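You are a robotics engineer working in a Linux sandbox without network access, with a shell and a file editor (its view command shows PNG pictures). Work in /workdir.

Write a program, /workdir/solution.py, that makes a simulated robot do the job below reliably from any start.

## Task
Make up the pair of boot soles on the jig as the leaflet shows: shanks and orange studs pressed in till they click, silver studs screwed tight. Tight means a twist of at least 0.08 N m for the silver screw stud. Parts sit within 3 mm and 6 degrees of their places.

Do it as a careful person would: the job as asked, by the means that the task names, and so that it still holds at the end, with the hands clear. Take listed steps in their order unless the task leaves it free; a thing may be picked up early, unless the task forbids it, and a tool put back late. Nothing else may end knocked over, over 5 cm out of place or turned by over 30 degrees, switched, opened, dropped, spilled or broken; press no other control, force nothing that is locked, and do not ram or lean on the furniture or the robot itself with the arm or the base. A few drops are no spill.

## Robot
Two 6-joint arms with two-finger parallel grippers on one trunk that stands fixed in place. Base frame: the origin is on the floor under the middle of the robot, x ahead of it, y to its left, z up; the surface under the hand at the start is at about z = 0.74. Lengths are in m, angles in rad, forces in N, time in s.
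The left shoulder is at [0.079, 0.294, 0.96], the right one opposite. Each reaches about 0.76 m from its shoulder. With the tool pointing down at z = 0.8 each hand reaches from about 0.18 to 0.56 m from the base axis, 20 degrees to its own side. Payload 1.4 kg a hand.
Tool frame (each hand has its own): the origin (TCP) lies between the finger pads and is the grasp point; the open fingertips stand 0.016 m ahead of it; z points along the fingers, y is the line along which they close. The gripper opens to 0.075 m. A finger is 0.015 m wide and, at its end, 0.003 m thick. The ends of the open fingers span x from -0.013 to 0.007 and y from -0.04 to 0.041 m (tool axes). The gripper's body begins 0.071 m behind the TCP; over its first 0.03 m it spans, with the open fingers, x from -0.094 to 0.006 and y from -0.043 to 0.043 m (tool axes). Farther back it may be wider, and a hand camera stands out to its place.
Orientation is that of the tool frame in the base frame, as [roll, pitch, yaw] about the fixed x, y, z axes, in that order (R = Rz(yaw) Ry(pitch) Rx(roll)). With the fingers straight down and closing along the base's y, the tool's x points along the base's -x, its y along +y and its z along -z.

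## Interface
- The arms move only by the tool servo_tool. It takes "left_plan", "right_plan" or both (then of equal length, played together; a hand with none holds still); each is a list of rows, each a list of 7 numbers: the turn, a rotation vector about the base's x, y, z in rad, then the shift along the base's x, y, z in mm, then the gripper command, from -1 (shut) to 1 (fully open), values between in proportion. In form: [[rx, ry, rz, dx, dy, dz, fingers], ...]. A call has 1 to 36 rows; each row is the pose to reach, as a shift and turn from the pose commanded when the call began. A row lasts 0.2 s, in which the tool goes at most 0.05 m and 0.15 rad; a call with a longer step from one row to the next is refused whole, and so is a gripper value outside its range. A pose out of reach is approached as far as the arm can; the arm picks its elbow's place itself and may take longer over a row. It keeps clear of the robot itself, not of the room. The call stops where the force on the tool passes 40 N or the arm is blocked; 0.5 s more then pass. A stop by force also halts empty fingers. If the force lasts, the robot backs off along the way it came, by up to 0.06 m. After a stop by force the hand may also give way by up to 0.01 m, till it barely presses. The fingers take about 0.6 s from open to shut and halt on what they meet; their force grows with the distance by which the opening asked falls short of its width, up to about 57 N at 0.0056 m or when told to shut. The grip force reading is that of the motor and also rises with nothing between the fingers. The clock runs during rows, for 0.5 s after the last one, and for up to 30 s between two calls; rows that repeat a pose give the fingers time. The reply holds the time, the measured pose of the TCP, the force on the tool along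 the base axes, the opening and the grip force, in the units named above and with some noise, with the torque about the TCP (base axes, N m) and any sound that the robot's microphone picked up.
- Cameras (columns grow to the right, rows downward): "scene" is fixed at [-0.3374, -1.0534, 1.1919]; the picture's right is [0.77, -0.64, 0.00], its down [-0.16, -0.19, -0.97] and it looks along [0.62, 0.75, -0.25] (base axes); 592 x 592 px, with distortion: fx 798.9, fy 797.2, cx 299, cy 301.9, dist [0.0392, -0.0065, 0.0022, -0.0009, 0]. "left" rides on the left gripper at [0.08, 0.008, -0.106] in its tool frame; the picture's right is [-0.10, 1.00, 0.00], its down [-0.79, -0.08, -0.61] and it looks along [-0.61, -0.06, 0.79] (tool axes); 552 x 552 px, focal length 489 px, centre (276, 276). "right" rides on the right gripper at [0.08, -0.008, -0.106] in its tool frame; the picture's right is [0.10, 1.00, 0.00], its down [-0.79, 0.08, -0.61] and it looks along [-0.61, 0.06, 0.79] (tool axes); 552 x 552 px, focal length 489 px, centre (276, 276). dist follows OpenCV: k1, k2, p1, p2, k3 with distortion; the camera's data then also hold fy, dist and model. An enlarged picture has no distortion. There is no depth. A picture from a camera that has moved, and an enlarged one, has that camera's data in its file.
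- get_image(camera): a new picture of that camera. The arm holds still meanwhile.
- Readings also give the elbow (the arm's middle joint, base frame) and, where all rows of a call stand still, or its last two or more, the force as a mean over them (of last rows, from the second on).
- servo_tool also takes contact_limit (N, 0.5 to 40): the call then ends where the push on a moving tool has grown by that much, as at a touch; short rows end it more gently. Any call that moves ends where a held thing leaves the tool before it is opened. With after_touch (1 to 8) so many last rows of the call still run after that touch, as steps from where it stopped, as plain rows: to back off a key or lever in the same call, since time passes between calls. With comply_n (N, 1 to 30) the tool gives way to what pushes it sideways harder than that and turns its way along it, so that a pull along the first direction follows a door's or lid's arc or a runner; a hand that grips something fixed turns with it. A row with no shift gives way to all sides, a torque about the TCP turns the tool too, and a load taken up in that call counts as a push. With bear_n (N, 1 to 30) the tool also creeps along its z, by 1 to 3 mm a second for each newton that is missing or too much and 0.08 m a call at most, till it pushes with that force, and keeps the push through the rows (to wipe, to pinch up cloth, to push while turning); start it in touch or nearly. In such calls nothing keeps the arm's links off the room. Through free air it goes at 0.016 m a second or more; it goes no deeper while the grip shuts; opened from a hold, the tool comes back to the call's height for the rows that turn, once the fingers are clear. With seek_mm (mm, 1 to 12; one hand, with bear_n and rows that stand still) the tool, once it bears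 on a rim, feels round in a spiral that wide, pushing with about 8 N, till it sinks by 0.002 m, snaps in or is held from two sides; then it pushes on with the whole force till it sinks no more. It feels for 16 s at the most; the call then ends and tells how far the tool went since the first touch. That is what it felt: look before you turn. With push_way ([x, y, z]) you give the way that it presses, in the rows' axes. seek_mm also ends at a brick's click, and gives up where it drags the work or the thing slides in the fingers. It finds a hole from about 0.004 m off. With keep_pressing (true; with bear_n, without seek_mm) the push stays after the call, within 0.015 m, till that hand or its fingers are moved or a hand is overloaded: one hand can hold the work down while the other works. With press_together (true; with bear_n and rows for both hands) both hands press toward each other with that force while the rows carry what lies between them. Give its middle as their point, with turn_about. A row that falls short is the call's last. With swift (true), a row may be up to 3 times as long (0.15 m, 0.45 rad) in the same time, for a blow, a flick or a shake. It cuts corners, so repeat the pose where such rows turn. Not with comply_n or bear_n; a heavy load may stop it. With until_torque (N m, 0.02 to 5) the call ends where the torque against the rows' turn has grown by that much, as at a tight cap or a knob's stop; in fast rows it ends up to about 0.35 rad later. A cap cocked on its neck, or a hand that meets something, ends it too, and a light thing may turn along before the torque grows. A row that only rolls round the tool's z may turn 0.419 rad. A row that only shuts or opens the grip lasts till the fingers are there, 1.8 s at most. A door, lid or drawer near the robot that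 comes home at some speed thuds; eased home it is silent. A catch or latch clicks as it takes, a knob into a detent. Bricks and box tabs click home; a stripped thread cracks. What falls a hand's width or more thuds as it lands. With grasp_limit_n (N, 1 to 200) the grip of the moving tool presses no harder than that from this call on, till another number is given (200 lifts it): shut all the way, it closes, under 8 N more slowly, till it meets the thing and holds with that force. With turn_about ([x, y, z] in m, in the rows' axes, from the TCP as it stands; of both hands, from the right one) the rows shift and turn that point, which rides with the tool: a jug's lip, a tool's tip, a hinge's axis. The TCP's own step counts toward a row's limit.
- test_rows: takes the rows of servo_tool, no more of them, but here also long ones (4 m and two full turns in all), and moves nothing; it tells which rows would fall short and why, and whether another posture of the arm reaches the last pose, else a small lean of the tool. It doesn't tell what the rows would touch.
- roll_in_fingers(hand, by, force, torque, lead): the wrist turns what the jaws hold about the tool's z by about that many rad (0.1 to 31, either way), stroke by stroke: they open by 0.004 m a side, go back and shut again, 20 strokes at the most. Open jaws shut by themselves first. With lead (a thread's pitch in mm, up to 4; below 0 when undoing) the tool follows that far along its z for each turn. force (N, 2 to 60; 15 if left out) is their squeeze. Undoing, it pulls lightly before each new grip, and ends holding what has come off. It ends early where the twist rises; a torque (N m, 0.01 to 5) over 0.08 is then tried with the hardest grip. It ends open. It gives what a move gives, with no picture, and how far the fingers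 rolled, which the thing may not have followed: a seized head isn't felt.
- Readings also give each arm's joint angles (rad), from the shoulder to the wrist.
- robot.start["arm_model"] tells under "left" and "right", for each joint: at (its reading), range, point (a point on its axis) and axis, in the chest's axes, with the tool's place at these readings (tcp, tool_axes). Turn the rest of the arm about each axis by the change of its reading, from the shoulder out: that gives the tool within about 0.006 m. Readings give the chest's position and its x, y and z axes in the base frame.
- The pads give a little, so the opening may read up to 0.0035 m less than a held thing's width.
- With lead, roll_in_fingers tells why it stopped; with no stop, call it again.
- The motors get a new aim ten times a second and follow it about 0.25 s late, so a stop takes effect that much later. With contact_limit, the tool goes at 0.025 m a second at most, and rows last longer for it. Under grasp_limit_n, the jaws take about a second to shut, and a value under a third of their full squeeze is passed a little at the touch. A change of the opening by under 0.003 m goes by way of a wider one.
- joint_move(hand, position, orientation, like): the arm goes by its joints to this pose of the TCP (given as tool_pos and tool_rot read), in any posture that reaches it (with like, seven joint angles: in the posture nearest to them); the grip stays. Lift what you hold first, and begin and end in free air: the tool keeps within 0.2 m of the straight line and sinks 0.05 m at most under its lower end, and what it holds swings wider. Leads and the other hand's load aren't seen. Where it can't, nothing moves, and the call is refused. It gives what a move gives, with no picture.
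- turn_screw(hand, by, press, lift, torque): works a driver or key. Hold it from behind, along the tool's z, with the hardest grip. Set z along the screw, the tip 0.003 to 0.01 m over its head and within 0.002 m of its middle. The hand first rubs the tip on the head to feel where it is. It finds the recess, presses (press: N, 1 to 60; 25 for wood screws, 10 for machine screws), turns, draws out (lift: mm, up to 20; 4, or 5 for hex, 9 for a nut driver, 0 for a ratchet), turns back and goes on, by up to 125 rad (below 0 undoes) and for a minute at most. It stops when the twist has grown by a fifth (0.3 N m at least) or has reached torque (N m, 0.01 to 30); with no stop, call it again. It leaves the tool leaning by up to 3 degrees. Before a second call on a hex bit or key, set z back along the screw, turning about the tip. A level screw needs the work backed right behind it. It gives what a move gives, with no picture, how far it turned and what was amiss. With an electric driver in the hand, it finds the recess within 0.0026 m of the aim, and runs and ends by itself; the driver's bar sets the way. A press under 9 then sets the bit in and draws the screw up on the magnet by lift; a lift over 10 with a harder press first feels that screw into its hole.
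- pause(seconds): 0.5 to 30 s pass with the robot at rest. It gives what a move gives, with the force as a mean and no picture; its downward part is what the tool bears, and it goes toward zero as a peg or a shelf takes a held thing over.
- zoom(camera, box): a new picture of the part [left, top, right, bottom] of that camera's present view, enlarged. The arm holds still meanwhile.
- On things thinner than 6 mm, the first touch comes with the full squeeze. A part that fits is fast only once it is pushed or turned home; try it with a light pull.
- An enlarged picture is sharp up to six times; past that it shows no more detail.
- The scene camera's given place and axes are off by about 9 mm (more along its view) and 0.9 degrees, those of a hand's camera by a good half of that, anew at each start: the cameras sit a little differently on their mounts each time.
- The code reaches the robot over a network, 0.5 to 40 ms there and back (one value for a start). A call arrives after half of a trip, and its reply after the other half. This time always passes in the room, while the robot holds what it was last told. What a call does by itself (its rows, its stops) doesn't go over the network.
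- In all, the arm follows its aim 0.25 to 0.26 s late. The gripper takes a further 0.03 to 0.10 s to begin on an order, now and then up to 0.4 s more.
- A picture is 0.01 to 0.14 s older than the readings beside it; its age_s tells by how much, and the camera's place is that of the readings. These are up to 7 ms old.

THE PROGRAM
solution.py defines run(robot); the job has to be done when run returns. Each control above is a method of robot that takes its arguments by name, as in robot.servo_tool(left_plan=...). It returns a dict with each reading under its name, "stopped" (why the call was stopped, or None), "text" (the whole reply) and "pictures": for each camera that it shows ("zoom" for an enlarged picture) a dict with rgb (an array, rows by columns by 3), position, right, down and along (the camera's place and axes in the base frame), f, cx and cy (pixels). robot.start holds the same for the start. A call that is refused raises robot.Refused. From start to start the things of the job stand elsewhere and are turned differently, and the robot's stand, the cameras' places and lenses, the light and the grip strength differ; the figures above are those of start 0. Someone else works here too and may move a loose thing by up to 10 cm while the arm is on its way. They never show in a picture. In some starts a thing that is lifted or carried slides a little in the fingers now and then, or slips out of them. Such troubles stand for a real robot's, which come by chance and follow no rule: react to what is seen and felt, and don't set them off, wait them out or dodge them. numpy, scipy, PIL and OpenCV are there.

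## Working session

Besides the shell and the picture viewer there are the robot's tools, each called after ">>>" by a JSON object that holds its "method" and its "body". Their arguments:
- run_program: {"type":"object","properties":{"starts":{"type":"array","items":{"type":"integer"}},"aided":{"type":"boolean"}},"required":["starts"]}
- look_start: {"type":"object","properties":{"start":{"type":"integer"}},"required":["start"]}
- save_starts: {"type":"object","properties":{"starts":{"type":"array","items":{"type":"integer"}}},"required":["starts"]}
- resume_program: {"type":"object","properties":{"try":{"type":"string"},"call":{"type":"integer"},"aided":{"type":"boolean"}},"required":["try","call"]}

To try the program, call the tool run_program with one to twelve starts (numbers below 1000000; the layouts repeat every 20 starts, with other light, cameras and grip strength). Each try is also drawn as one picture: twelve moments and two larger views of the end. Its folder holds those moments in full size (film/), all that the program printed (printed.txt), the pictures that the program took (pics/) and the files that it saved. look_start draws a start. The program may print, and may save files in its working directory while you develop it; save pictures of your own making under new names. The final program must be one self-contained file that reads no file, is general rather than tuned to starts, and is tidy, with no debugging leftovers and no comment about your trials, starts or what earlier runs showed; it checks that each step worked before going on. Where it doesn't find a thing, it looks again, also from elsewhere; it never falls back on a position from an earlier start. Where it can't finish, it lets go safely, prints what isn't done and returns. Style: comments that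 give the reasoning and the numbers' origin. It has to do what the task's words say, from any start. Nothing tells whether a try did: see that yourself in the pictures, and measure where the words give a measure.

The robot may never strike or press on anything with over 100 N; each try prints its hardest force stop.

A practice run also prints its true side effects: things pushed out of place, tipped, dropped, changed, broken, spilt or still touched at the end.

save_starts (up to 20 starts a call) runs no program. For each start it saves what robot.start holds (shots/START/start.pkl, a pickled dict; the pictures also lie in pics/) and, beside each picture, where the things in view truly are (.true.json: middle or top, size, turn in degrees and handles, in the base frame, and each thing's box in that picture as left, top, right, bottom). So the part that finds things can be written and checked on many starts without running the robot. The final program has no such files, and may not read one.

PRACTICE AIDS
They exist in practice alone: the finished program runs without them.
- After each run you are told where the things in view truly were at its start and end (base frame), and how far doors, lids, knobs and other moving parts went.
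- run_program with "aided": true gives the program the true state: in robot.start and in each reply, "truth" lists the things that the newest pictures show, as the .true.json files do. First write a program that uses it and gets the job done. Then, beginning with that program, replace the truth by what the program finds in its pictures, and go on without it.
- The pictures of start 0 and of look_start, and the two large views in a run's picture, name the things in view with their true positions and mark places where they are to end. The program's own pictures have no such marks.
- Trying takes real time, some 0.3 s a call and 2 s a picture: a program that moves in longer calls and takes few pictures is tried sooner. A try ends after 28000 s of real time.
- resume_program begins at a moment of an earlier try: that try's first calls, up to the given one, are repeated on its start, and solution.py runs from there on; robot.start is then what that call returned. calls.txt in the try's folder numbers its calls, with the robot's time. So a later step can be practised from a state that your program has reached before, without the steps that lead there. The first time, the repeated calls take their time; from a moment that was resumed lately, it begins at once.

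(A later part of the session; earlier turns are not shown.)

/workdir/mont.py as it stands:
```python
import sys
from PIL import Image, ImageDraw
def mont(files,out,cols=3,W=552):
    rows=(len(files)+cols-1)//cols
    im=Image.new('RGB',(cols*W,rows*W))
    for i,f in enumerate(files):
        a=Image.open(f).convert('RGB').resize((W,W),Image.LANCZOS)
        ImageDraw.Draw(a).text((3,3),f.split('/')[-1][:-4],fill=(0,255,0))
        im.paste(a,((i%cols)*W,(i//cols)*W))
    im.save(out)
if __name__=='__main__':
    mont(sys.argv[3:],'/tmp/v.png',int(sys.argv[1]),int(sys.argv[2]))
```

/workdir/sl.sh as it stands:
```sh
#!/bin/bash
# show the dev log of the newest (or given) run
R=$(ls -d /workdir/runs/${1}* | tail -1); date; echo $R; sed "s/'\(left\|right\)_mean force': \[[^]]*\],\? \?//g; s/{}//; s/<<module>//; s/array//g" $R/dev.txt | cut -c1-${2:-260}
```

```bash
cd /workdir && ./sl.sh 030_start52 200 | sed -n '1,58p;158,200p'
```

```text
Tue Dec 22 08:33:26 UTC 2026
/workdir/runs/030_start52
#1 t=2.8  right go<park<use  (10, ([21.7, 80.9, -15.9])) -> [298.7 -360.9 941.1] F [0.2, 0.6, -0.1] M [0.0, -0.01, 0.01] w 0.0751 0.1   2.4s
#2 t=6.0  left go<search<survey  (13, ([66.5, 166.8, -54.9])) -> [419.3 402.4 903.0] F [0.2, 0.2, 0.4] M [0.02, 0.02, -0.04] w 0.0749 0.1   3.0s
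#3 pic 1 left ['search', 'survey'] 2.1s
   fit sight share 1.00 n 413 x [-3.8 0.7 12.1 2.7 -4.8 -0.4 -0.0 0.6 0.8 -0.1] doubt [0.5 0.1 0.5 0.2 0.2 0.1] T [524.5 361.1 769.4] [2.7 -4.9 -2.4]
   mount 0.99 [-5.7 3.9 -2.7 0.2 0.1 -0.2 -0.0]
#4 t=10.4  left go<look_again<survey  (15, ([126.9, -53.8, -71.9])) -> [546.0 345.8 828.7] F [-1.0, 1.4, 0.5] M [-0.01, 0.04, -0.04] w 0.0749 0.1   4.8s
#5 pic 2 left ['look_again', 'survey'] 1.5s
   fit <genexpr> share 0.98 n 382 x [-13.0 -24.2 1.8 0.7 -0.5 0.3 -0.0 0.3 0.4 -0.6] doubt [0.3 0.1 0.2 0.1 0.1 0.0] T [471.1 317.9 762.8] [0.7 -0.5 -2.4]
   mount 1.0 [0.0 -0.2 0.0 -0.1 -0.0 -0.0 -0.0]
#6 t=12.1  left go<search<survey  (4, ([-1.1, -0.5, 23.4])) -> [544.4 345.8 846.0] F [-2.7, 0.0, -0.2] M [-0.01, -0.09, -0.04] w 0.0749 0.1   1.8s
#7 t=16.2  left go<search<survey  (17, ([-113.9, -314.6, 50.6])) -> [432.2 30.7 905.5] F [-0.2, 0.6, 0.8] M [0.0, 0.01, -0.01] w 0.0749 0.0   5.5s
#8 pic 3 left ['search', 'survey'] 2.7s
   fit sight_jig share 1.00 n 189 x [-2.3 1.6 2.9 -0.7 -0.4 -0.7 -0.3] doubt [0.6 0.2 1.0 0.2 0.1 0.1] T [483.8 4.2 754.1] [-0.7 -0.4 -0.7]
   fit sight_jig share 0.99 n 349 x [1.3 -0.1 -0.9 0.0 0.4 0.0 -0.0 -0.0] doubt [0.1 0.1 0.2 0.1 0.1 0.0] T [485.0 4.1 753.6] [-0.6 0.0 -0.7]
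   mount 0.97 [-0.1 -0.1 -0.0 -0.0 0.1 -0.0 -0.0]
#9 t=21.9  left go<look_again<survey  (21, ([78.4, 15.5, -40.1])) -> [510.8 47.5 864.3] F [-0.9, 1.1, -0.2] M [0.0, 0.0, 0.0] w 0.0749 0.0   5.5s
#10 pic 4 left ['look_again', 'survey'] 4.7s
   fit <genexpr> share 1.00 n 269 x [1.3 1.9 -0.4 0.1 -0.2 -0.0 -0.0 -0.0 -0.3] doubt [0.1 0.2 0.3 0.1 0.1 0.1] T [485.7 8.5 750.9] [0.0 -0.2 -0.6]
   mount 1.0 [-0.1 -0.0 -0.1 -0.0 0.0 -0.0 -0.0]
#11 t=27.0  left go<look_again<survey  (18, ([100.1, 4.5, -12.0])) -> [609.1 53.1 850.2] F [-1.9, 2.2, 0.0] M [0.01, 0.03, -0.03] w 0.0749 0.1   5.1s
#12 pic 5 left ['look_again', 'survey'] 3.1s
   fit <genexpr> share 0.91 n 167 x [-4.8 0.3 -1.1 0.0 0.1 0.2 -0.0 -0.0 -0.3] doubt [0.3 0.2 0.2 0.1 0.1 0.1] T [479.5 9.1 750.3] [0.0 -0.0 -0.2]
   mount 0.87 [-0.2 -0.1 -0.1 -0.0 0.1 -0.0 -0.1]
#13 t=31.0  left go<survey<persist  (13, ([-75.3, 8.0, -31.5])) -> [534.0 60.9 819.2] F [-1.3, 1.0, -0.5] M [0.04, 0.01, -0.03] w 0.0749 0.0   4.0s
#14 pic 6 left ['survey', 'persist'] 1.6s
   fit survey share 0.96 n 239 x [0.6 0.7 -0.5 -0.1 0.0 -0.2 -0.0 -0.0 -0.2] doubt [0.3 0.0 0.1 0.1 0.1 0.0] T [485.6 7.2 750.7] [-0.2 -0.1 -0.3]
errors [0.0 1.2 -0.1 5.2 -1.3 1.4 0.2 -0.0 0.5 0.2 -0.7] mount [85.7 4.0 -103.6] jig [485.6 7.2 750.7] [-0.2 -0.1 -0.3]
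#15 t=36.2  left go<park<use  (22, ([-214.3, 310.4, 120.8])) -> [320.6 370.5 940.9] F [0.3, -0.1, 0.6] M [-0.04, 0.04, -0.04] w 0.0749 0.0   5.0s
#16 t=39.0  right go<search<survey  (11, ([120.0, -40.0, -40.0])) -> [419.1 -400.9 901.5] F [0.0, -0.6, -0.1] M [-0.01, 0.06, 0.02] w 0.0751 0.0   3.7s
#17 pic 7 right ['search', 'survey'] 1.8s
   fit sight share 0.99 n 559 x [0.8 -0.8 0.5 1.1 2.0 -1.3 -0.0 0.8 0.7 -0.3] doubt [0.3 0.1 0.4 0.2 0.1 0.0] T [484.8 -421.4 763.8] [1.1 2.1 0.7]
   mount 0.97 [5.4 3.0 -5.0 -0.3 -0.1 -0.0 -0.3]
#18 t=43.4  right go<look_again<survey  (14, ([115.8, -26.6, -93.6])) -> [533.1 -426.4 806.8] F [-1.5, -0.2, -0.9] M [0.01, -0.03, 0.06] w 0.0751 0.0   3.7s
#19 pic 8 right ['look_again', 'survey'] 3.7s
   fit <genexpr> share 0.98 n 370 x [1.1 -8.3 0.2 -2.1 -0.5 -0.4 -0.0 0.5 0.6 -0.5] doubt [0.3 0.0 0.2 0.1 0.1 0.1] T [506.0 -438.6 761.3] [-2.1 -0.5 0.3]
   mount 1.0 [0.1 -0.1 -0.0 -0.1 -0.0 -0.0 -0.3]
#20 t=45.1  right go<search<survey  (4, ([-2.6, 0.2, 22.9])) -> [531.2 -425.7 824.0] F [0.3, -1.0, -1.1] M [0.01, -0.02, -0.01] w 0.0751 0.2   1.6s
#21 t=49.4  right go<search<survey  (18, ([-130.6, 380.0, 70.9])) -> [402.0 -47.1 902.7] F [-1.0, -0.7, 0.1] M [0.0, 0.04, 0.03] w 0.0751 0.0   3.8s
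#22 pic 9 right ['search', 'survey'] 2.7s
   fit sight_jig share 0.96 n 123 x [-2.8 -1.3 1.6 0.5 0.2 -0.1 0.0] doubt [1.1 0.3 1.3 0.6 1.1 0.2] T [511.2 18.7 753.2] [0.5 0.2 -0.1]
   fit sight_jig share 1.00 n 323 x [5.4 0.4 -0.7 0.2 0.1 0.0 -0.0 -0.0] doubt [0.2 0.1 0.2 0.1 0.1 0.0] T [516.6 19.2 752.6] [0.6 0.3 -0.1]
   mount 1.0 [-0.0 -0.1 -0.0 -0.0 0.0 -0.0 -0.2]
#23 t=55.2  right go<look_again<survey  (21, ([107.8, 10.0, -50.5])) -> [511.0 -39.5 852.6] F [-0.8, -0.9, 0.2] M [0.02, 0.01, 0.0] w 0.0751 0.1   4.6s
#24 pic 10 right ['look_again', 'survey'] 2.2s
   fit <genexpr> share 0.99 n 266 x [2.4 -0.0 1.8 0.1 -0.0 0.1 -0.0 -0.0 -0.3] doubt [0.1 0.2 0.3 0.1 0.1 0.1] T [518.9 16.4 753.3] [0.1 -0.0 0.1]
   mount 0.95 [0.0 -0.2 -0.0 -0.1 -0.0 -0.1 -0.1]
#25 t=60.9  right go<look_again<survey  (18, ([102.2, -1.3, -27.4])) -> [610.6 -39.4 822.7] F [-1.9, -0.7, -0.4] M [-0.03, 0.05, 0.04] w 0.0751 0.0   4.7s
#26 pic 11 right ['look_again', 'survey'] 2.3s
   fit <genexpr> share 0.92 n 155 x [0.9 2.3 0.3 0.2 -0.3 -0.4 -0.0 -0.0 -0.1] doubt [0.3 0.3 0.2 0.1 0.1 0.1] T [521.7 19.5 751.8] [0.2 -0.3 -0.6]
   mount 1.0 [0.0 -0.0 0.0 -0.0 -0.0 0.0 -0.3]
#27 t=64.8  right go<survey<persist  (13, ([-73.9, -9.7, -20.8])) -> [537.0 -48.7 802.1] F [-0.7, -0.8, -0.3] M [-0.02, 0.04, 0.05] w 0.0751 0.0   3.6s
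#28 pic 12 right ['survey', 'persist'] 1.4s
   fit survey share 0.97 n 207 x [0.9 -0.2 -0.8 0.1 0.0 0.2 -0.0 -0.0 0.3] doubt [0.3 0.0 0.1 0.1 0.1 0.0] T [519.5 17.5 750.6] [0.1 -0.1 -0.2]
errors [0.0 0.4 0.0 -2.0 0.4 3.1 0.1 -0.1 0.8 -0.1 -0.7] mount [73.9 -10.1 -100.3] jig [519.5 17.5 750.6] [0.1 -0.1 -0.2]
CHECKPOINT before 1 28
===== 1 right right sole 07:11:06
   fit find share 0.78 n 97 x [0.4 0.1 0.0 0.0 0.0 -3.2 -0.1 0.3 -0.1 0.2] doubt [0.2 0.1 0.5 0.1 0.1 1.7] T [468.6 -274.0 752.5] [0.0 0.0 -3.2]
CHECKPOINT before 3 71
===== 3 right clamp bar 07:13:20
#72 t=147.4  right go<take<once  (18, ([205.2, -31.4, -109.2])) -> [648.9 -334.6 792.8] F [-1.8, -0.2, 0.9] M [0.01, 0.01, 0.02] w 0.061 0.0   6.9s
#73 pic 29 right ['take', 'once'] 2.5s
   fit see share 0.94 n 272 x [1.2 -2.9 0.1 -0.0 -0.4 0.5 -0.4 0.1] doubt [0.3 0.3 0.2 0.3 0.1 0.2] T [669.0 -323.1 752.6] [0.2 -0.3 86.0]
#74 t=149.9  right land<take<once  (9, ([10.9, 7.9, -22.6])) -> [660.5 -326.8 770.8] F [-2.4, 0.1, 0.8] M [0.02, 0.02, 0.01] w 0.061 0.0   2.4s
   LAND lead [0.6 0.7 -2.6] [-0.0 -0.0 -0.2] off [0.6 -0.0 0.6] [0.1 -0.5 0.2]
#75 pic 30 right ['take', 'once'] 1.4s
   fit see share 0.67 n 185 x [0.7 -1.7 -0.5 -0.1 -0.3 0.3 0.5 -0.1] doubt [0.3 0.4 0.2 0.3 0.1 0.2] T [670.7 -322.5 752.1] [0.4 -0.6 86.3]
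#76 t=151.2  right press<take<once  (3, ([-6.3, -1.4, -11.9])) -> [659.3 -326.8 766.8] F [0.1, 0.4, 2.0] M [0.06, 0.04, 0.02] w 0.061 0.1   3.9s
   PRESS (2,)  moved [-1.1 -0.1 -4.0] [-0.3 0.6 -0.2]
#77 pic 31 right ['take', 'once'] 1.1s
   fit see share 0.59 n 161 x [-1.0 1.8 -0.4 -0.0 0.3 -0.2 -0.3 0.4] doubt [0.2 0.3 0.1 0.3 0.1 0.2] T [668.9 -323.4 752.5] [0.2 -0.4 86.0]
#78 t=153.8  right land<settle<take  (10, ([6.4, 0.7, 9.9])) -> [659.7 -327.3 767.9] F [-2.5, 0.5, 0.5] M [-0.04, 0.0, 0.01] w 0.061 0.1   4.1s
   LAND lead [0.9 0.6 -2.2] [0.1 0.0 -0.2] off [-0.6 0.2 -0.7] [-0.2 -0.0 -0.0]
#79 t=155.7  right jaws<take<once  (3, ([0.0, 0.0, 0.0])) -> [663.1 -327.1 772.3] F [-0.9, 0.0, 1.0] M [0.03, -0.02, 0.0] w 0.0261 0.0   3.1s
#80 t=157.0  right jaws<take<once  (3, ([0.0, 0.0, 0.0])) -> [662.0 -326.9 770.7] F [-0.5, 0.1, 0.0] M [0.0, 0.01, -0.02] w 0.0611 0.1   2.1s
PRINT Trying again: the clamp bar lay askew.
#81 t=158.3  right go<search<locate  (4, ([1.2, -0.1, 26.7])) -> [660.3 -326.4 786.3] F [-1.8, 1.6, -0.3] M [0.0, -0.03, -0.04] w 0.0611 0.0   1.4s
#82 t=162.8  right go<search<locate  (19, ([-217.3, 24.4, 107.1])) -> [444.7 -302.4 903.7] F [-0.5, -0.9, -0.4] M [0.02, 0.04, 0.02] w 0.0751 0.0   4.5s
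#83 pic 32 right ['search', 'locate'] 1.2s
   fit find share 1.00 n 189 x [5.8 -0.2 -0.1 -0.0 0.0 -2.0 -0.8 0.5] doubt [0.4 0.4 0.4 0.1 0.1 0.2] T [673.2 -321.3 752.4] [-0.0 0.0 46.0]
   fit find share 1.00 n 74 x [0.3 -0.7 -0.1 -0.0 0.0 1.7 -0.6 0.0 0.0] doubt [0.2 0.5 0.5 0.1 0.1 0.6] T [607.6 -310.3 752.4] [-0.0 0.0 85.7]
   fit find share 1.00 n 37 x [1.3 -0.2 0.0 -0.0 0.0 -0.0 -0.2 0.0] doubt [0.3 0.2 0.5 0.1 0.1 4.9] T [510.4 -328.0 752.5] [-0.0 0.0 -0.0]
   fit find share 1.00 n 36 x [1.4 0.3 0.0 -0.0 0.0 0.1 -0.0 0.0] doubt [0.3 0.2 0.5 0.1 0.1 4.8] T [514.3 -278.0 752.5] [-0.0 0.0 0.1]
   fit find share 1.00 n 34 x [1.5 -0.2 0.0 -0.0 0.0 0.2 -0.3 0.0] doubt [0.4 0.2 0.5 0.1 0.1 4.8] T [555.4 -331.4 752.5] [-0.0 0.0 0.2]
   fit find share 1.00 n 34 x [1.5 0.2 0.0 0.0 0.0 0.1 -0.2 0.0] doubt [0.4 0.2 0.5 0.1 0.1 4.9] T [559.1 -281.5 752.5] [0.0 0.0 0.1]
   fit find share 0.50 n 64 x [-0.4 0.0 0.0 0.0 -0.0 3.6 -0.1 -0.0 0.0 0.3] doubt [0.2 0.2 0.5 0.1 0.1 2.3] T [464.6 -325.0 752.5] [0.0 -0.0 33.6]
   fit find share 0.77 n 96 x [0.5 -0.3 0.0 0.0 -0.0 1.3 -0.1 0.3 -0.0 0.1] doubt [0.2 0.1 0.5 0.1 0.1 1.6] T [468.9 -274.8 752.5] [0.0 -0.0 55.3]
   fit find share 0.37 n 23 x [5.8 3.4 0.1 -0.0 0.0 -0.2 0.0 -0.0 0.0 -0.0] doubt [0.7 0.4 0.5 0.1 0.1 3.9] T [584.4 -102.9 752.6] [-0.0 0.0 41.8]
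#84 t=167.7  right go<take<once  (17, ([212.1, -28.6, -109.5])) -> [655.1 -332.8 792.9] F [-2.1, -0.2, 0.3] M [-0.03, 0.03, 0.0] w 0.0369 0.1   4.6s
#85 pic 33 right ['take', 'once'] 1.8s
   fit see share 0.94 n 232 x [2.9 -0.1 -0.1 -0.0 -0.5 0.3 -0.7 -0.0] doubt [0.6 0.1 0.3 0.3 0.1 0.0] T [675.3 -319.3 752.4] [0.2 -0.5 46.3]
#86 t=170.2  right land<take<once  (9, ([10.7, 10.0, -23.1])) -> [666.3 -321.7 769.7] F [-2.1, -0.1, 0.8] M [0.01, -0.03, 0.06] w 0.0369 0.0   2.2s
   LAND lead [1.4 1.1 -2.6] [0.1 -0.2 -0.1] off [0.5 1.2 -0.0] [0.1 0.0 -0.0]
#87 pic 34 right ['take', 'once'] 1.2s
   fit see share 0.65 n 195 x [2.7 -0.0 -1.0 0.1 -0.2 0.2 0.8 -0.1] doubt [0.3 0.1 0.2 0.2 0.1 0.1] T [677.2 -317.3 751.5] [0.4 -0.7 46.5]
#88 t=171.6  right press<take<once  (4, ([-8.6, -0.1, -13.3])) -> [665.7 -322.5 766.3] F [-6.3, 0.6, 3.0] M [-0.01, -0.06, -0.03] w 0.0369 0.1   4.6s
   PRESS (2,)  moved [-0.5 -0.8 -3.4] [0.1 0.4 -0.2]
#89 pic 35 right ['take', 'once'] 1.1s
   fit see share 0.45 n 135 x [-3.0 -0.2 -0.5 -0.0 0.1 -0.2 -0.8 -0.1] doubt [0.3 0.1 0.2 0.2 0.1 0.1] T [675.2 -319.7 752.1] [0.4 -0.6 46.2]
#90 t=174.4  right land<settle<take  (11, ([8.0, -0.6, 11.5])) -> [666.2 -321.9 767.3] F [-3.0, 0.1, -0.3] M [-0.01, 0.02, -0.01] w 0.0372 0.1   5.0s
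```

```bash
cd /workdir && ./sl.sh 030_start52 200 | sed -n '483,500p;551,620p'
```

```text
#183 t=325.8  left jaws<let_go<press_in  (3, ([0.0, 0.0, 0.0])) -> [658.4 29.1 798.9] F [-3.9, 1.9, 0.6] M [-0.07, -0.1, -0.01] w 0.0273 0.1   5.1s
CHECKPOINT before 7 183
===== 7 left orange stud 07:19:01
#184 t=327.4  left go<take<once  (5, ([5.6, -1.7, 30.5])) -> [655.2 30.7 813.5] F [3.4, -1.4, -1.4] M [-0.01, -0.02, 0.02] w 0.0273 0.1   4.1s
#185 t=330.9  left go<take<once  (14, ([-154.1, 166.0, -11.1])) -> [513.9 193.7 818.6] F [2.0, -0.5, 0.3] M [0.0, 0.0, -0.04] w 0.0324 0.1   3.3s
#186 pic 70 left ['take', 'once'] 1.3s
   fit see share 0.00 n 0 x [0.0 0.0 0.0 0.0 0.0 0.0 0.0 0.0] doubt [2.0 2.0 1.2 0.3 0.3 2.0] T [489.8 186.1 752.5] [0.0 0.0 -23.9]
PRINT Trying again: the orange stud is no longer where it was seen.
#187 t=332.6  left go<search<locate  (5, ([10.1, -1.7, 30.6])) -> [512.4 194.9 835.4] F [0.1, 0.4, -2.1] M [-0.02, -0.06, -0.01] w 0.0324 0.0   1.6s
#188 t=336.6  left go<search<locate  (15, ([-61.4, 20.6, 60.3])) -> [452.8 214.9 904.2] F [0.2, -0.8, 1.3] M [-0.01, 0.02, -0.02] w 0.0746 0.1   3.4s
#189 pic 71 left ['search', 'locate'] 1.5s
   fit find share 0.98 n 64 x [2.9 -1.6 0.1 -0.0 -0.0 0.2 0.2 0.0 0.0] doubt [0.5 0.3 0.5 0.1 0.1 0.5] T [543.0 60.2 752.6] [-0.0 -0.0 0.2]
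   fit find share 1.00 n 35 x [1.5 -0.4 0.0 -0.0 0.0 0.3 -0.1 0.0] doubt [0.4 0.2 0.5 0.1 0.1 4.9] T [489.5 186.8 752.5] [-0.0 0.0 0.3]
   fit find share 1.00 n 33 x [1.6 0.1 0.0 -0.0 0.0 -0.1 -0.1 0.0] doubt [0.4 0.2 0.5 0.1 0.1 4.9] T [533.9 237.3 752.5] [-0.0 0.0 -0.1]
   fit find share 1.00 n 32 x [1.7 -0.3 0.0 -0.0 0.0 0.2 -0.2 0.0] doubt [0.5 0.2 0.5 0.1 0.1 4.9] T [534.5 187.2 752.5] [-0.0 0.0 0.2]
   fit find share 0.88 n 105 x [0.3 0.0 0.1 0.0 -0.0 4.9 -0.1 0.3 0.0 0.2] doubt [0.2 0.2 0.5 0.1 0.1 1.6] T [443.7 236.3 752.6] [0.0 -0.0 58.9]
   fit find share 0.80 n 94 x [-0.1 0.4 0.0 -0.0 -0.0 -0.2 -0.1 0.2 0.1 0.0] doubt [0.2 0.1 0.5 0.1 0.1 1.7] T [444.2 186.3 752.5] [-0.0 -0.0 -0.2]
#190 t=340.7  left go<take<once  (14, ([51.0, -18.2, -90.9])) -> [501.3 197.7 810.1] F [0.6, -1.1, -0.5] M [-0.02, 0.04, 0.02] w 0.0326 0.0   3.8s
#213 t=372.7  left jaws<let_go<press_in  (3, ([0.0, 0.0, 0.0])) -> [657.9 71.6 797.0] F [-3.0, 1.8, -0.8] M [-0.03, -0.07, 0.0] w 0.0277 0.0   5.4s
CHECKPOINT before 8 213
===== 8 left orange stud 07:20:38
#214 t=374.3  left go<take<once  (5, ([4.1, -1.0, 30.0])) -> [655.5 72.9 812.6] F [2.9, -1.9, -0.1] M [0.0, 0.01, 0.01] w 0.0277 0.1   3.0s
#215 t=377.7  left go<take<once  (14, ([-110.0, 175.7, -10.7])) -> [556.6 247.2 816.9] F [3.0, -0.6, 0.7] M [0.0, -0.06, -0.01] w 0.0325 0.1   3.8s
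#216 pic 81 left ['take', 'once'] 1.1s
   fit see share 0.03 n 2 x [0.0 0.3 0.0 -0.0 0.0 -0.0 -0.0 0.0] doubt [2.0 0.6 1.2 0.3 0.3 2.0] T [534.0 237.5 752.5] [-0.0 0.0 -12.1]
PRINT Trying again: the orange stud is no longer where it was seen.
#217 t=379.4  left go<search<locate  (5, ([9.1, -0.3, 30.5])) -> [553.9 248.6 833.3] F [0.8, 1.0, -1.3] M [0.02, -0.04, -0.02] w 0.0325 0.1   1.4s
#218 t=382.9  left go<search<locate  (13, ([-104.1, -32.9, 62.0])) -> [451.9 213.6 904.0] F [-0.2, 0.1, 1.2] M [-0.01, 0.04, -0.04] w 0.0746 0.1   2.8s
#219 pic 82 left ['search', 'locate'] 1.0s
   fit find share 0.98 n 61 x [3.4 -1.6 0.1 -0.0 -0.0 0.1 0.2 0.0 0.0] doubt [0.5 0.3 0.5 0.1 0.1 0.5] T [542.3 59.7 752.6] [-0.0 -0.0 0.1]
   fit find share 1.00 n 33 x [1.6 0.1 0.0 0.0 0.0 -0.1 -0.2 0.0] doubt [0.5 0.2 0.5 0.1 0.1 4.9] T [533.6 237.1 752.5] [0.0 0.0 -0.1]
   fit find share 1.00 n 32 x [1.6 -0.3 0.0 -0.0 0.0 0.2 -0.2 0.0] doubt [0.5 0.2 0.5 0.1 0.1 4.9] T [534.1 187.1 752.5] [-0.0 0.0 0.2]
   fit find share 0.87 n 104 x [0.3 0.1 0.1 0.0 -0.0 4.4 -0.0 0.3 0.1 0.2] doubt [0.2 0.2 0.5 0.1 0.1 1.5] T [443.4 236.2 752.6] [0.0 -0.0 58.4]
   fit find share 0.79 n 93 x [-0.1 0.4 0.0 -0.0 -0.0 -4.5 -0.2 0.2 0.1 0.0] doubt [0.2 0.1 0.5 0.1 0.1 1.7] T [443.8 186.2 752.5] [-0.0 -0.0 1.5]
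#220 t=386.4  left go<take<once  (13, ([94.8, 33.0, -92.4])) -> [544.8 248.9 809.6] F [-1.2, 0.1, 0.7] M [0.0, 0.02, 0.0] w 0.0328 0.0   2.8s
#221 pic 83 left ['take', 'once'] 1.2s
   fit see share 1.00 n 58 x [-0.7 0.1 -0.7 0.0 -0.0 0.0 -0.2 0.0] doubt [1.2 0.1 0.8 0.3 0.3 2.0] T [532.9 237.4 751.8] [0.0 -0.0 -12.1]
#222 t=388.8  left land<take<once  (9, ([7.5, -9.0, -22.3])) -> [553.3 238.4 789.1] F [-1.3, 0.1, 1.3] M [0.02, -0.02, 0.02] w 0.0328 0.1   2.0s
   LAND lead [1.7 -0.3 -2.3] [0.1 -0.1 -0.1] off [1.2 -1.2 1.7] [-0.2 0.0 -0.1]
#223 pic 84 left ['take', 'once'] 1.1s
   fit see share 1.00 n 64 x [-0.0 -0.3 -0.2 -0.0 0.0 -0.0 -0.3 0.0] doubt [1.2 0.1 0.7 0.3 0.3 2.0] T [532.9 237.1 751.6] [-0.0 -0.0 -12.1]
#224 t=390.1  left press<take<once  (3, ([-8.3, 0.5, -9.3])) -> [550.6 237.9 783.2] F [2.1, -0.9, 2.6] M [-0.03, 0.07, 0.03] w 0.0328 0.1   1.9s
   PRESS (2,)  moved [-2.8 -0.8 -5.6] [0.1 0.7 0.1]
#225 pic 85 left ['take', 'once'] 1.1s
   fit see share 1.00 n 65 x [-0.5 0.7 -0.0 -0.0 -0.0 0.0 -0.4 0.0] doubt [0.4 0.1 0.2 0.3 0.3 2.0] T [532.5 237.9 751.7] [-0.0 -0.0 -12.1]
#226 t=392.7  left land<settle<take  (10, ([7.2, 0.1, 6.6])) -> [551.8 238.7 784.7] F [-1.5, 0.1, 0.1] M [0.0, -0.01, -0.04] w 0.0328 0.0   3.0s
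   LAND lead [1.7 0.2 -1.7] [0.1 -0.2 0.1] off [0.1 -0.8 -1.0] [0.1 0.2 -0.3]
#227 t=394.0  left jaws<take<once  (3, ([0.0, 0.0, 0.0])) -> [552.9 239.0 785.4] F [-2.8, 0.3, 0.6] M [0.02, -0.03, 0.03] w 0.0134 56.1   1.8s
#228 t=398.3  left go<enter<once  (18, ([52.0, -204.1, 31.9])) -> [606.1 35.0 817.8] F [-0.1, 0.2, 0.2] M [0.0, 0.05, -0.01] w 0.0134 56.1   6.1s
#229 pic 86 left ['see_work', 'enter'] 1.3s
   fit measure share 0.71 n 29 x [0.3 0.0 0.6 0.1 0.0 -0.0 -0.4 0.4] doubt [1.0 0.1 0.5 0.4 0.3 0.4] T [586.6 39.9 781.2] [-0.2 -0.4 -27.1]
   fit see_jig share 0.92 n 192 x [3.2 -2.6 0.0 0.0 0.0 -0.1 -0.0 0.3 -0.2 -0.4] doubt [0.2 0.1 0.2 0.1 0.1 0.1] T [488.7 4.7 750.8] [-0.2 -0.0 -0.4]
#230 t=400.8  left land<enter<once  (9, ([3.6, -6.8, -12.7])) -> [610.5 28.3 806.4] F [-2.9, 1.6, 0.6] M [0.01, 0.0, -0.02] w 0.0134 55.7   2.9s
   LAND lead [-1.1 -0.5 -3.2] [0.3 0.4 0.1] off [0.7 0.5 1.4] [-0.1 -0.2 0.1]
#231 t=402.1  left press<enter<once  (4, ([-7.3, 3.6, -13.2])) -> [608.4 28.6 801.8] F [-9.6, 4.8, 1.8] M [-0.05, -0.04, -0.09] w 0.0134 56.0   3.9s
   PRESS (2,)  moved [-2.2 -0.6 -4.3] [0.4 0.6 0.1]
#232 pic 87 left ['see_work', 'enter'] 1.1s
   fit measure share 0.75 n 27 x [-0.1 -0.1 -0.1 0.0 -0.0 -0.0 0.1 -0.0] doubt [1.0 0.1 0.5 0.4 0.3 0.4] T [588.3 34.1 765.2] [0.0 0.4 -26.8]
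   fit see_jig share 0.94 n 168 x [1.2 -1.1 -1.1 0.1 0.3 -0.0 -0.0 -0.1 -0.3 -0.5] doubt [0.2 0.1 0.2 0.1 0.1 0.1] T [490.0 3.6 749.9] [-0.1 0.3 -0.4]
   MISS orange stud [[-6.3, 3.8, 6.8]] lean [0.2 0.1 0.2] held [5.5 -0.1 19.5] tilt 26.5
#233 t=404.8  left land<enter<once  (10, ([9.3, -9.5, 11.5])) -> [612.6 23.6 804.4] F [-3.9, 1.8, 0.2] M [-0.04, -0.02, 0.0] w 0.0134 56.1   5.9s
   LAND lead [-0.9 -1.4 -3.4] [0.1 0.5 -0.0] off [-0.5 1.4 0.4] [0.3 -0.2 0.3]
#234 pic 88 left ['see_work', 'enter'] 1.0s
   fit measure share 0.93 n 38 x [0.1 0.1 0.1 0.1 -0.0 -0.0 -0.1 0.1] doubt [1.0 0.1 0.5 0.3 0.3 0.4] T [593.3 29.1 767.4] [0.3 0.1 -26.8]
   fit see_jig share 0.12 n 23 x [1.9 -1.5 0.1 0.1 -0.1 -0.0 0.0 -0.1 0.0 -0.0] doubt [0.7 0.4 0.3 0.2 0.2 0.3] T [491.9 2.1 750.0] [0.0 0.2 -0.4]
PRINT Trying again: the left hand does not see where the orange stud goes.
#235 t=407.8  left go<enter<once  (12, ([-6.2, 13.1, 14.0])) -> [604.9 36.5 815.8] F [-0.3, -0.5, -0.2] M [0.0, 0.02, 0.01] w 0.0134 55.8   4.3s
#236 pic 89 left ['see_work', 'enter'] 1.3s
   fit measure share 0.88 n 36 x [0.1 -0.0 -0.0 0.1 -0.0 -0.0 -0.2 0.1] doubt [1.0 0.1 0.5 0.4 0.3 0.4] T [585.8 41.3 779.0] [0.1 -0.4 -26.9]
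   fit see_jig share 0.93 n 195 x [2.8 -2.3 0.3 -0.1 0.0 -0.1 -0.0 0.2 -0.2 -0.4] doubt [0.2 0.1 0.2 0.1 0.1 0.1] T [488.4 4.9 751.0] [-0.2 -0.0 -0.4]
#237 t=410.3  left land<enter<once  (9, ([4.0, -7.7, -10.4])) -> [610.1 29.0 808.3] F [-3.5, 2.9, 0.4] M [0.0, -0.02, -0.02] w 0.0134 55.8   2.9s
   LAND lead [-0.3 -1.4 -2.4] [0.0 0.5 0.0] off [1.0 0.6 2.8] [-0.3 -0.3 -0.2]
#238 t=411.7  left press<enter<once  (4, ([-7.3, 3.6, -13.2])) -> [607.0 30.1 802.2] F [-2.6, 1.9, 0.7] M [0.0, -0.01, -0.02] w 0.0134 55.6   3.6s
   PRESS (2,)  moved [-3.5 -0.3 -5.6] [0.5 1.0 0.0]
#239 pic 90 left ['see_work', 'enter'] 1.4s
   fit measure share 0.83 n 30 x [-0.2 0.1 0.0 0.1 -0.0 -0.0 0.1 0.2] doubt [1.0 0.1 0.5 0.4 0.3 0.4] T [587.0 35.4 765.6] [-0.1 0.6 -27.2]
   fit see_jig share 0.92 n 163 x [1.5 -1.0 -0.9 0.1 0.3 -0.1 -0.0 -0.2 -0.3 -0.5] doubt [0.2 0.1 0.2 0.1 0.1 0.1] T [489.8 3.9 750.4] [-0.2 0.2 -0.5]
   MISS orange stud [[-7.6, 4.2, 6.6]] lean [0.2 0.4 -0.1] held [5.2 0.1 19.9] tilt 26.3
#240 t=414.6  left land<enter<once  (10, ([9.5, -9.7, 10.8])) -> [613.3 22.5 807.3] F [-0.1, 0.6, -0.2] M [0.02, -0.02, -0.03] w 0.0134 55.6   5.3s
   LAND lead [-1.0 -1.6 -4.0] [0.2 0.7 0.1] off [1.2 0.4 2.6] [-0.2 -0.4 -0.1]
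#241 pic 91 left ['see_work', 'enter'] 1.1s
   fit measure share 0.85 n 35 x [-0.2 -0.0 0.2 0.1 0.0 0.0 -0.1 0.4] doubt [1.0 0.1 0.5 0.3 0.3 0.4] T [593.9 27.6 770.2] [-0.3 -0.2 -27.1]
   fit see_jig share 0.26 n 50 x [2.6 -1.3 0.3 0.0 -0.3 -0.4 -0.0 0.1 0.2 0.6] doubt [0.3 0.2 0.2 0.2 0.1 0.2] T [492.5 2.9 750.4] [-0.1 -0.1 -0.8]
PRINT Trying again: the left hand does not see where the orange stud goes.
#242 t=418.0  left go<enter<once  (13, ([-6.3, 14.0, 12.9])) -> [611.1 34.3 826.5] F [3.3, -2.5, 1.2] M [0.0, -0.01, -0.01] w 0.0134 56.0   4.1s
#243 pic 92 left ['see_work', 'enter'] 1.8s
   fit measure share 0.71 n 29 x [0.0 0.0 0.1 0.1 0.0 -0.0 -0.5 0.5] doubt [1.0 0.1 0.5 0.3 0.3 0.4] T [592.8 38.4 789.2] [-0.4 -1.7 -26.9]
   fit see_jig share 0.92 n 194 x [3.3 -3.3 -0.4 0.0 0.1 -0.1 -0.0 0.2 -0.1 -0.4] doubt [0.2 0.1 0.2 0.1 0.1 0.1] T [488.9 4.0 750.4] [-0.2 0.0 -0.4]
```

```bash
cd /workdir && R=runs/030_start52; python3 mont.py 3 600 $R/o070.jpg $R/o081.jpg $R/o083.jpg $R/o087.jpg $R/o088.jpg $R/o091.jpg
```

```text
(no output)
```

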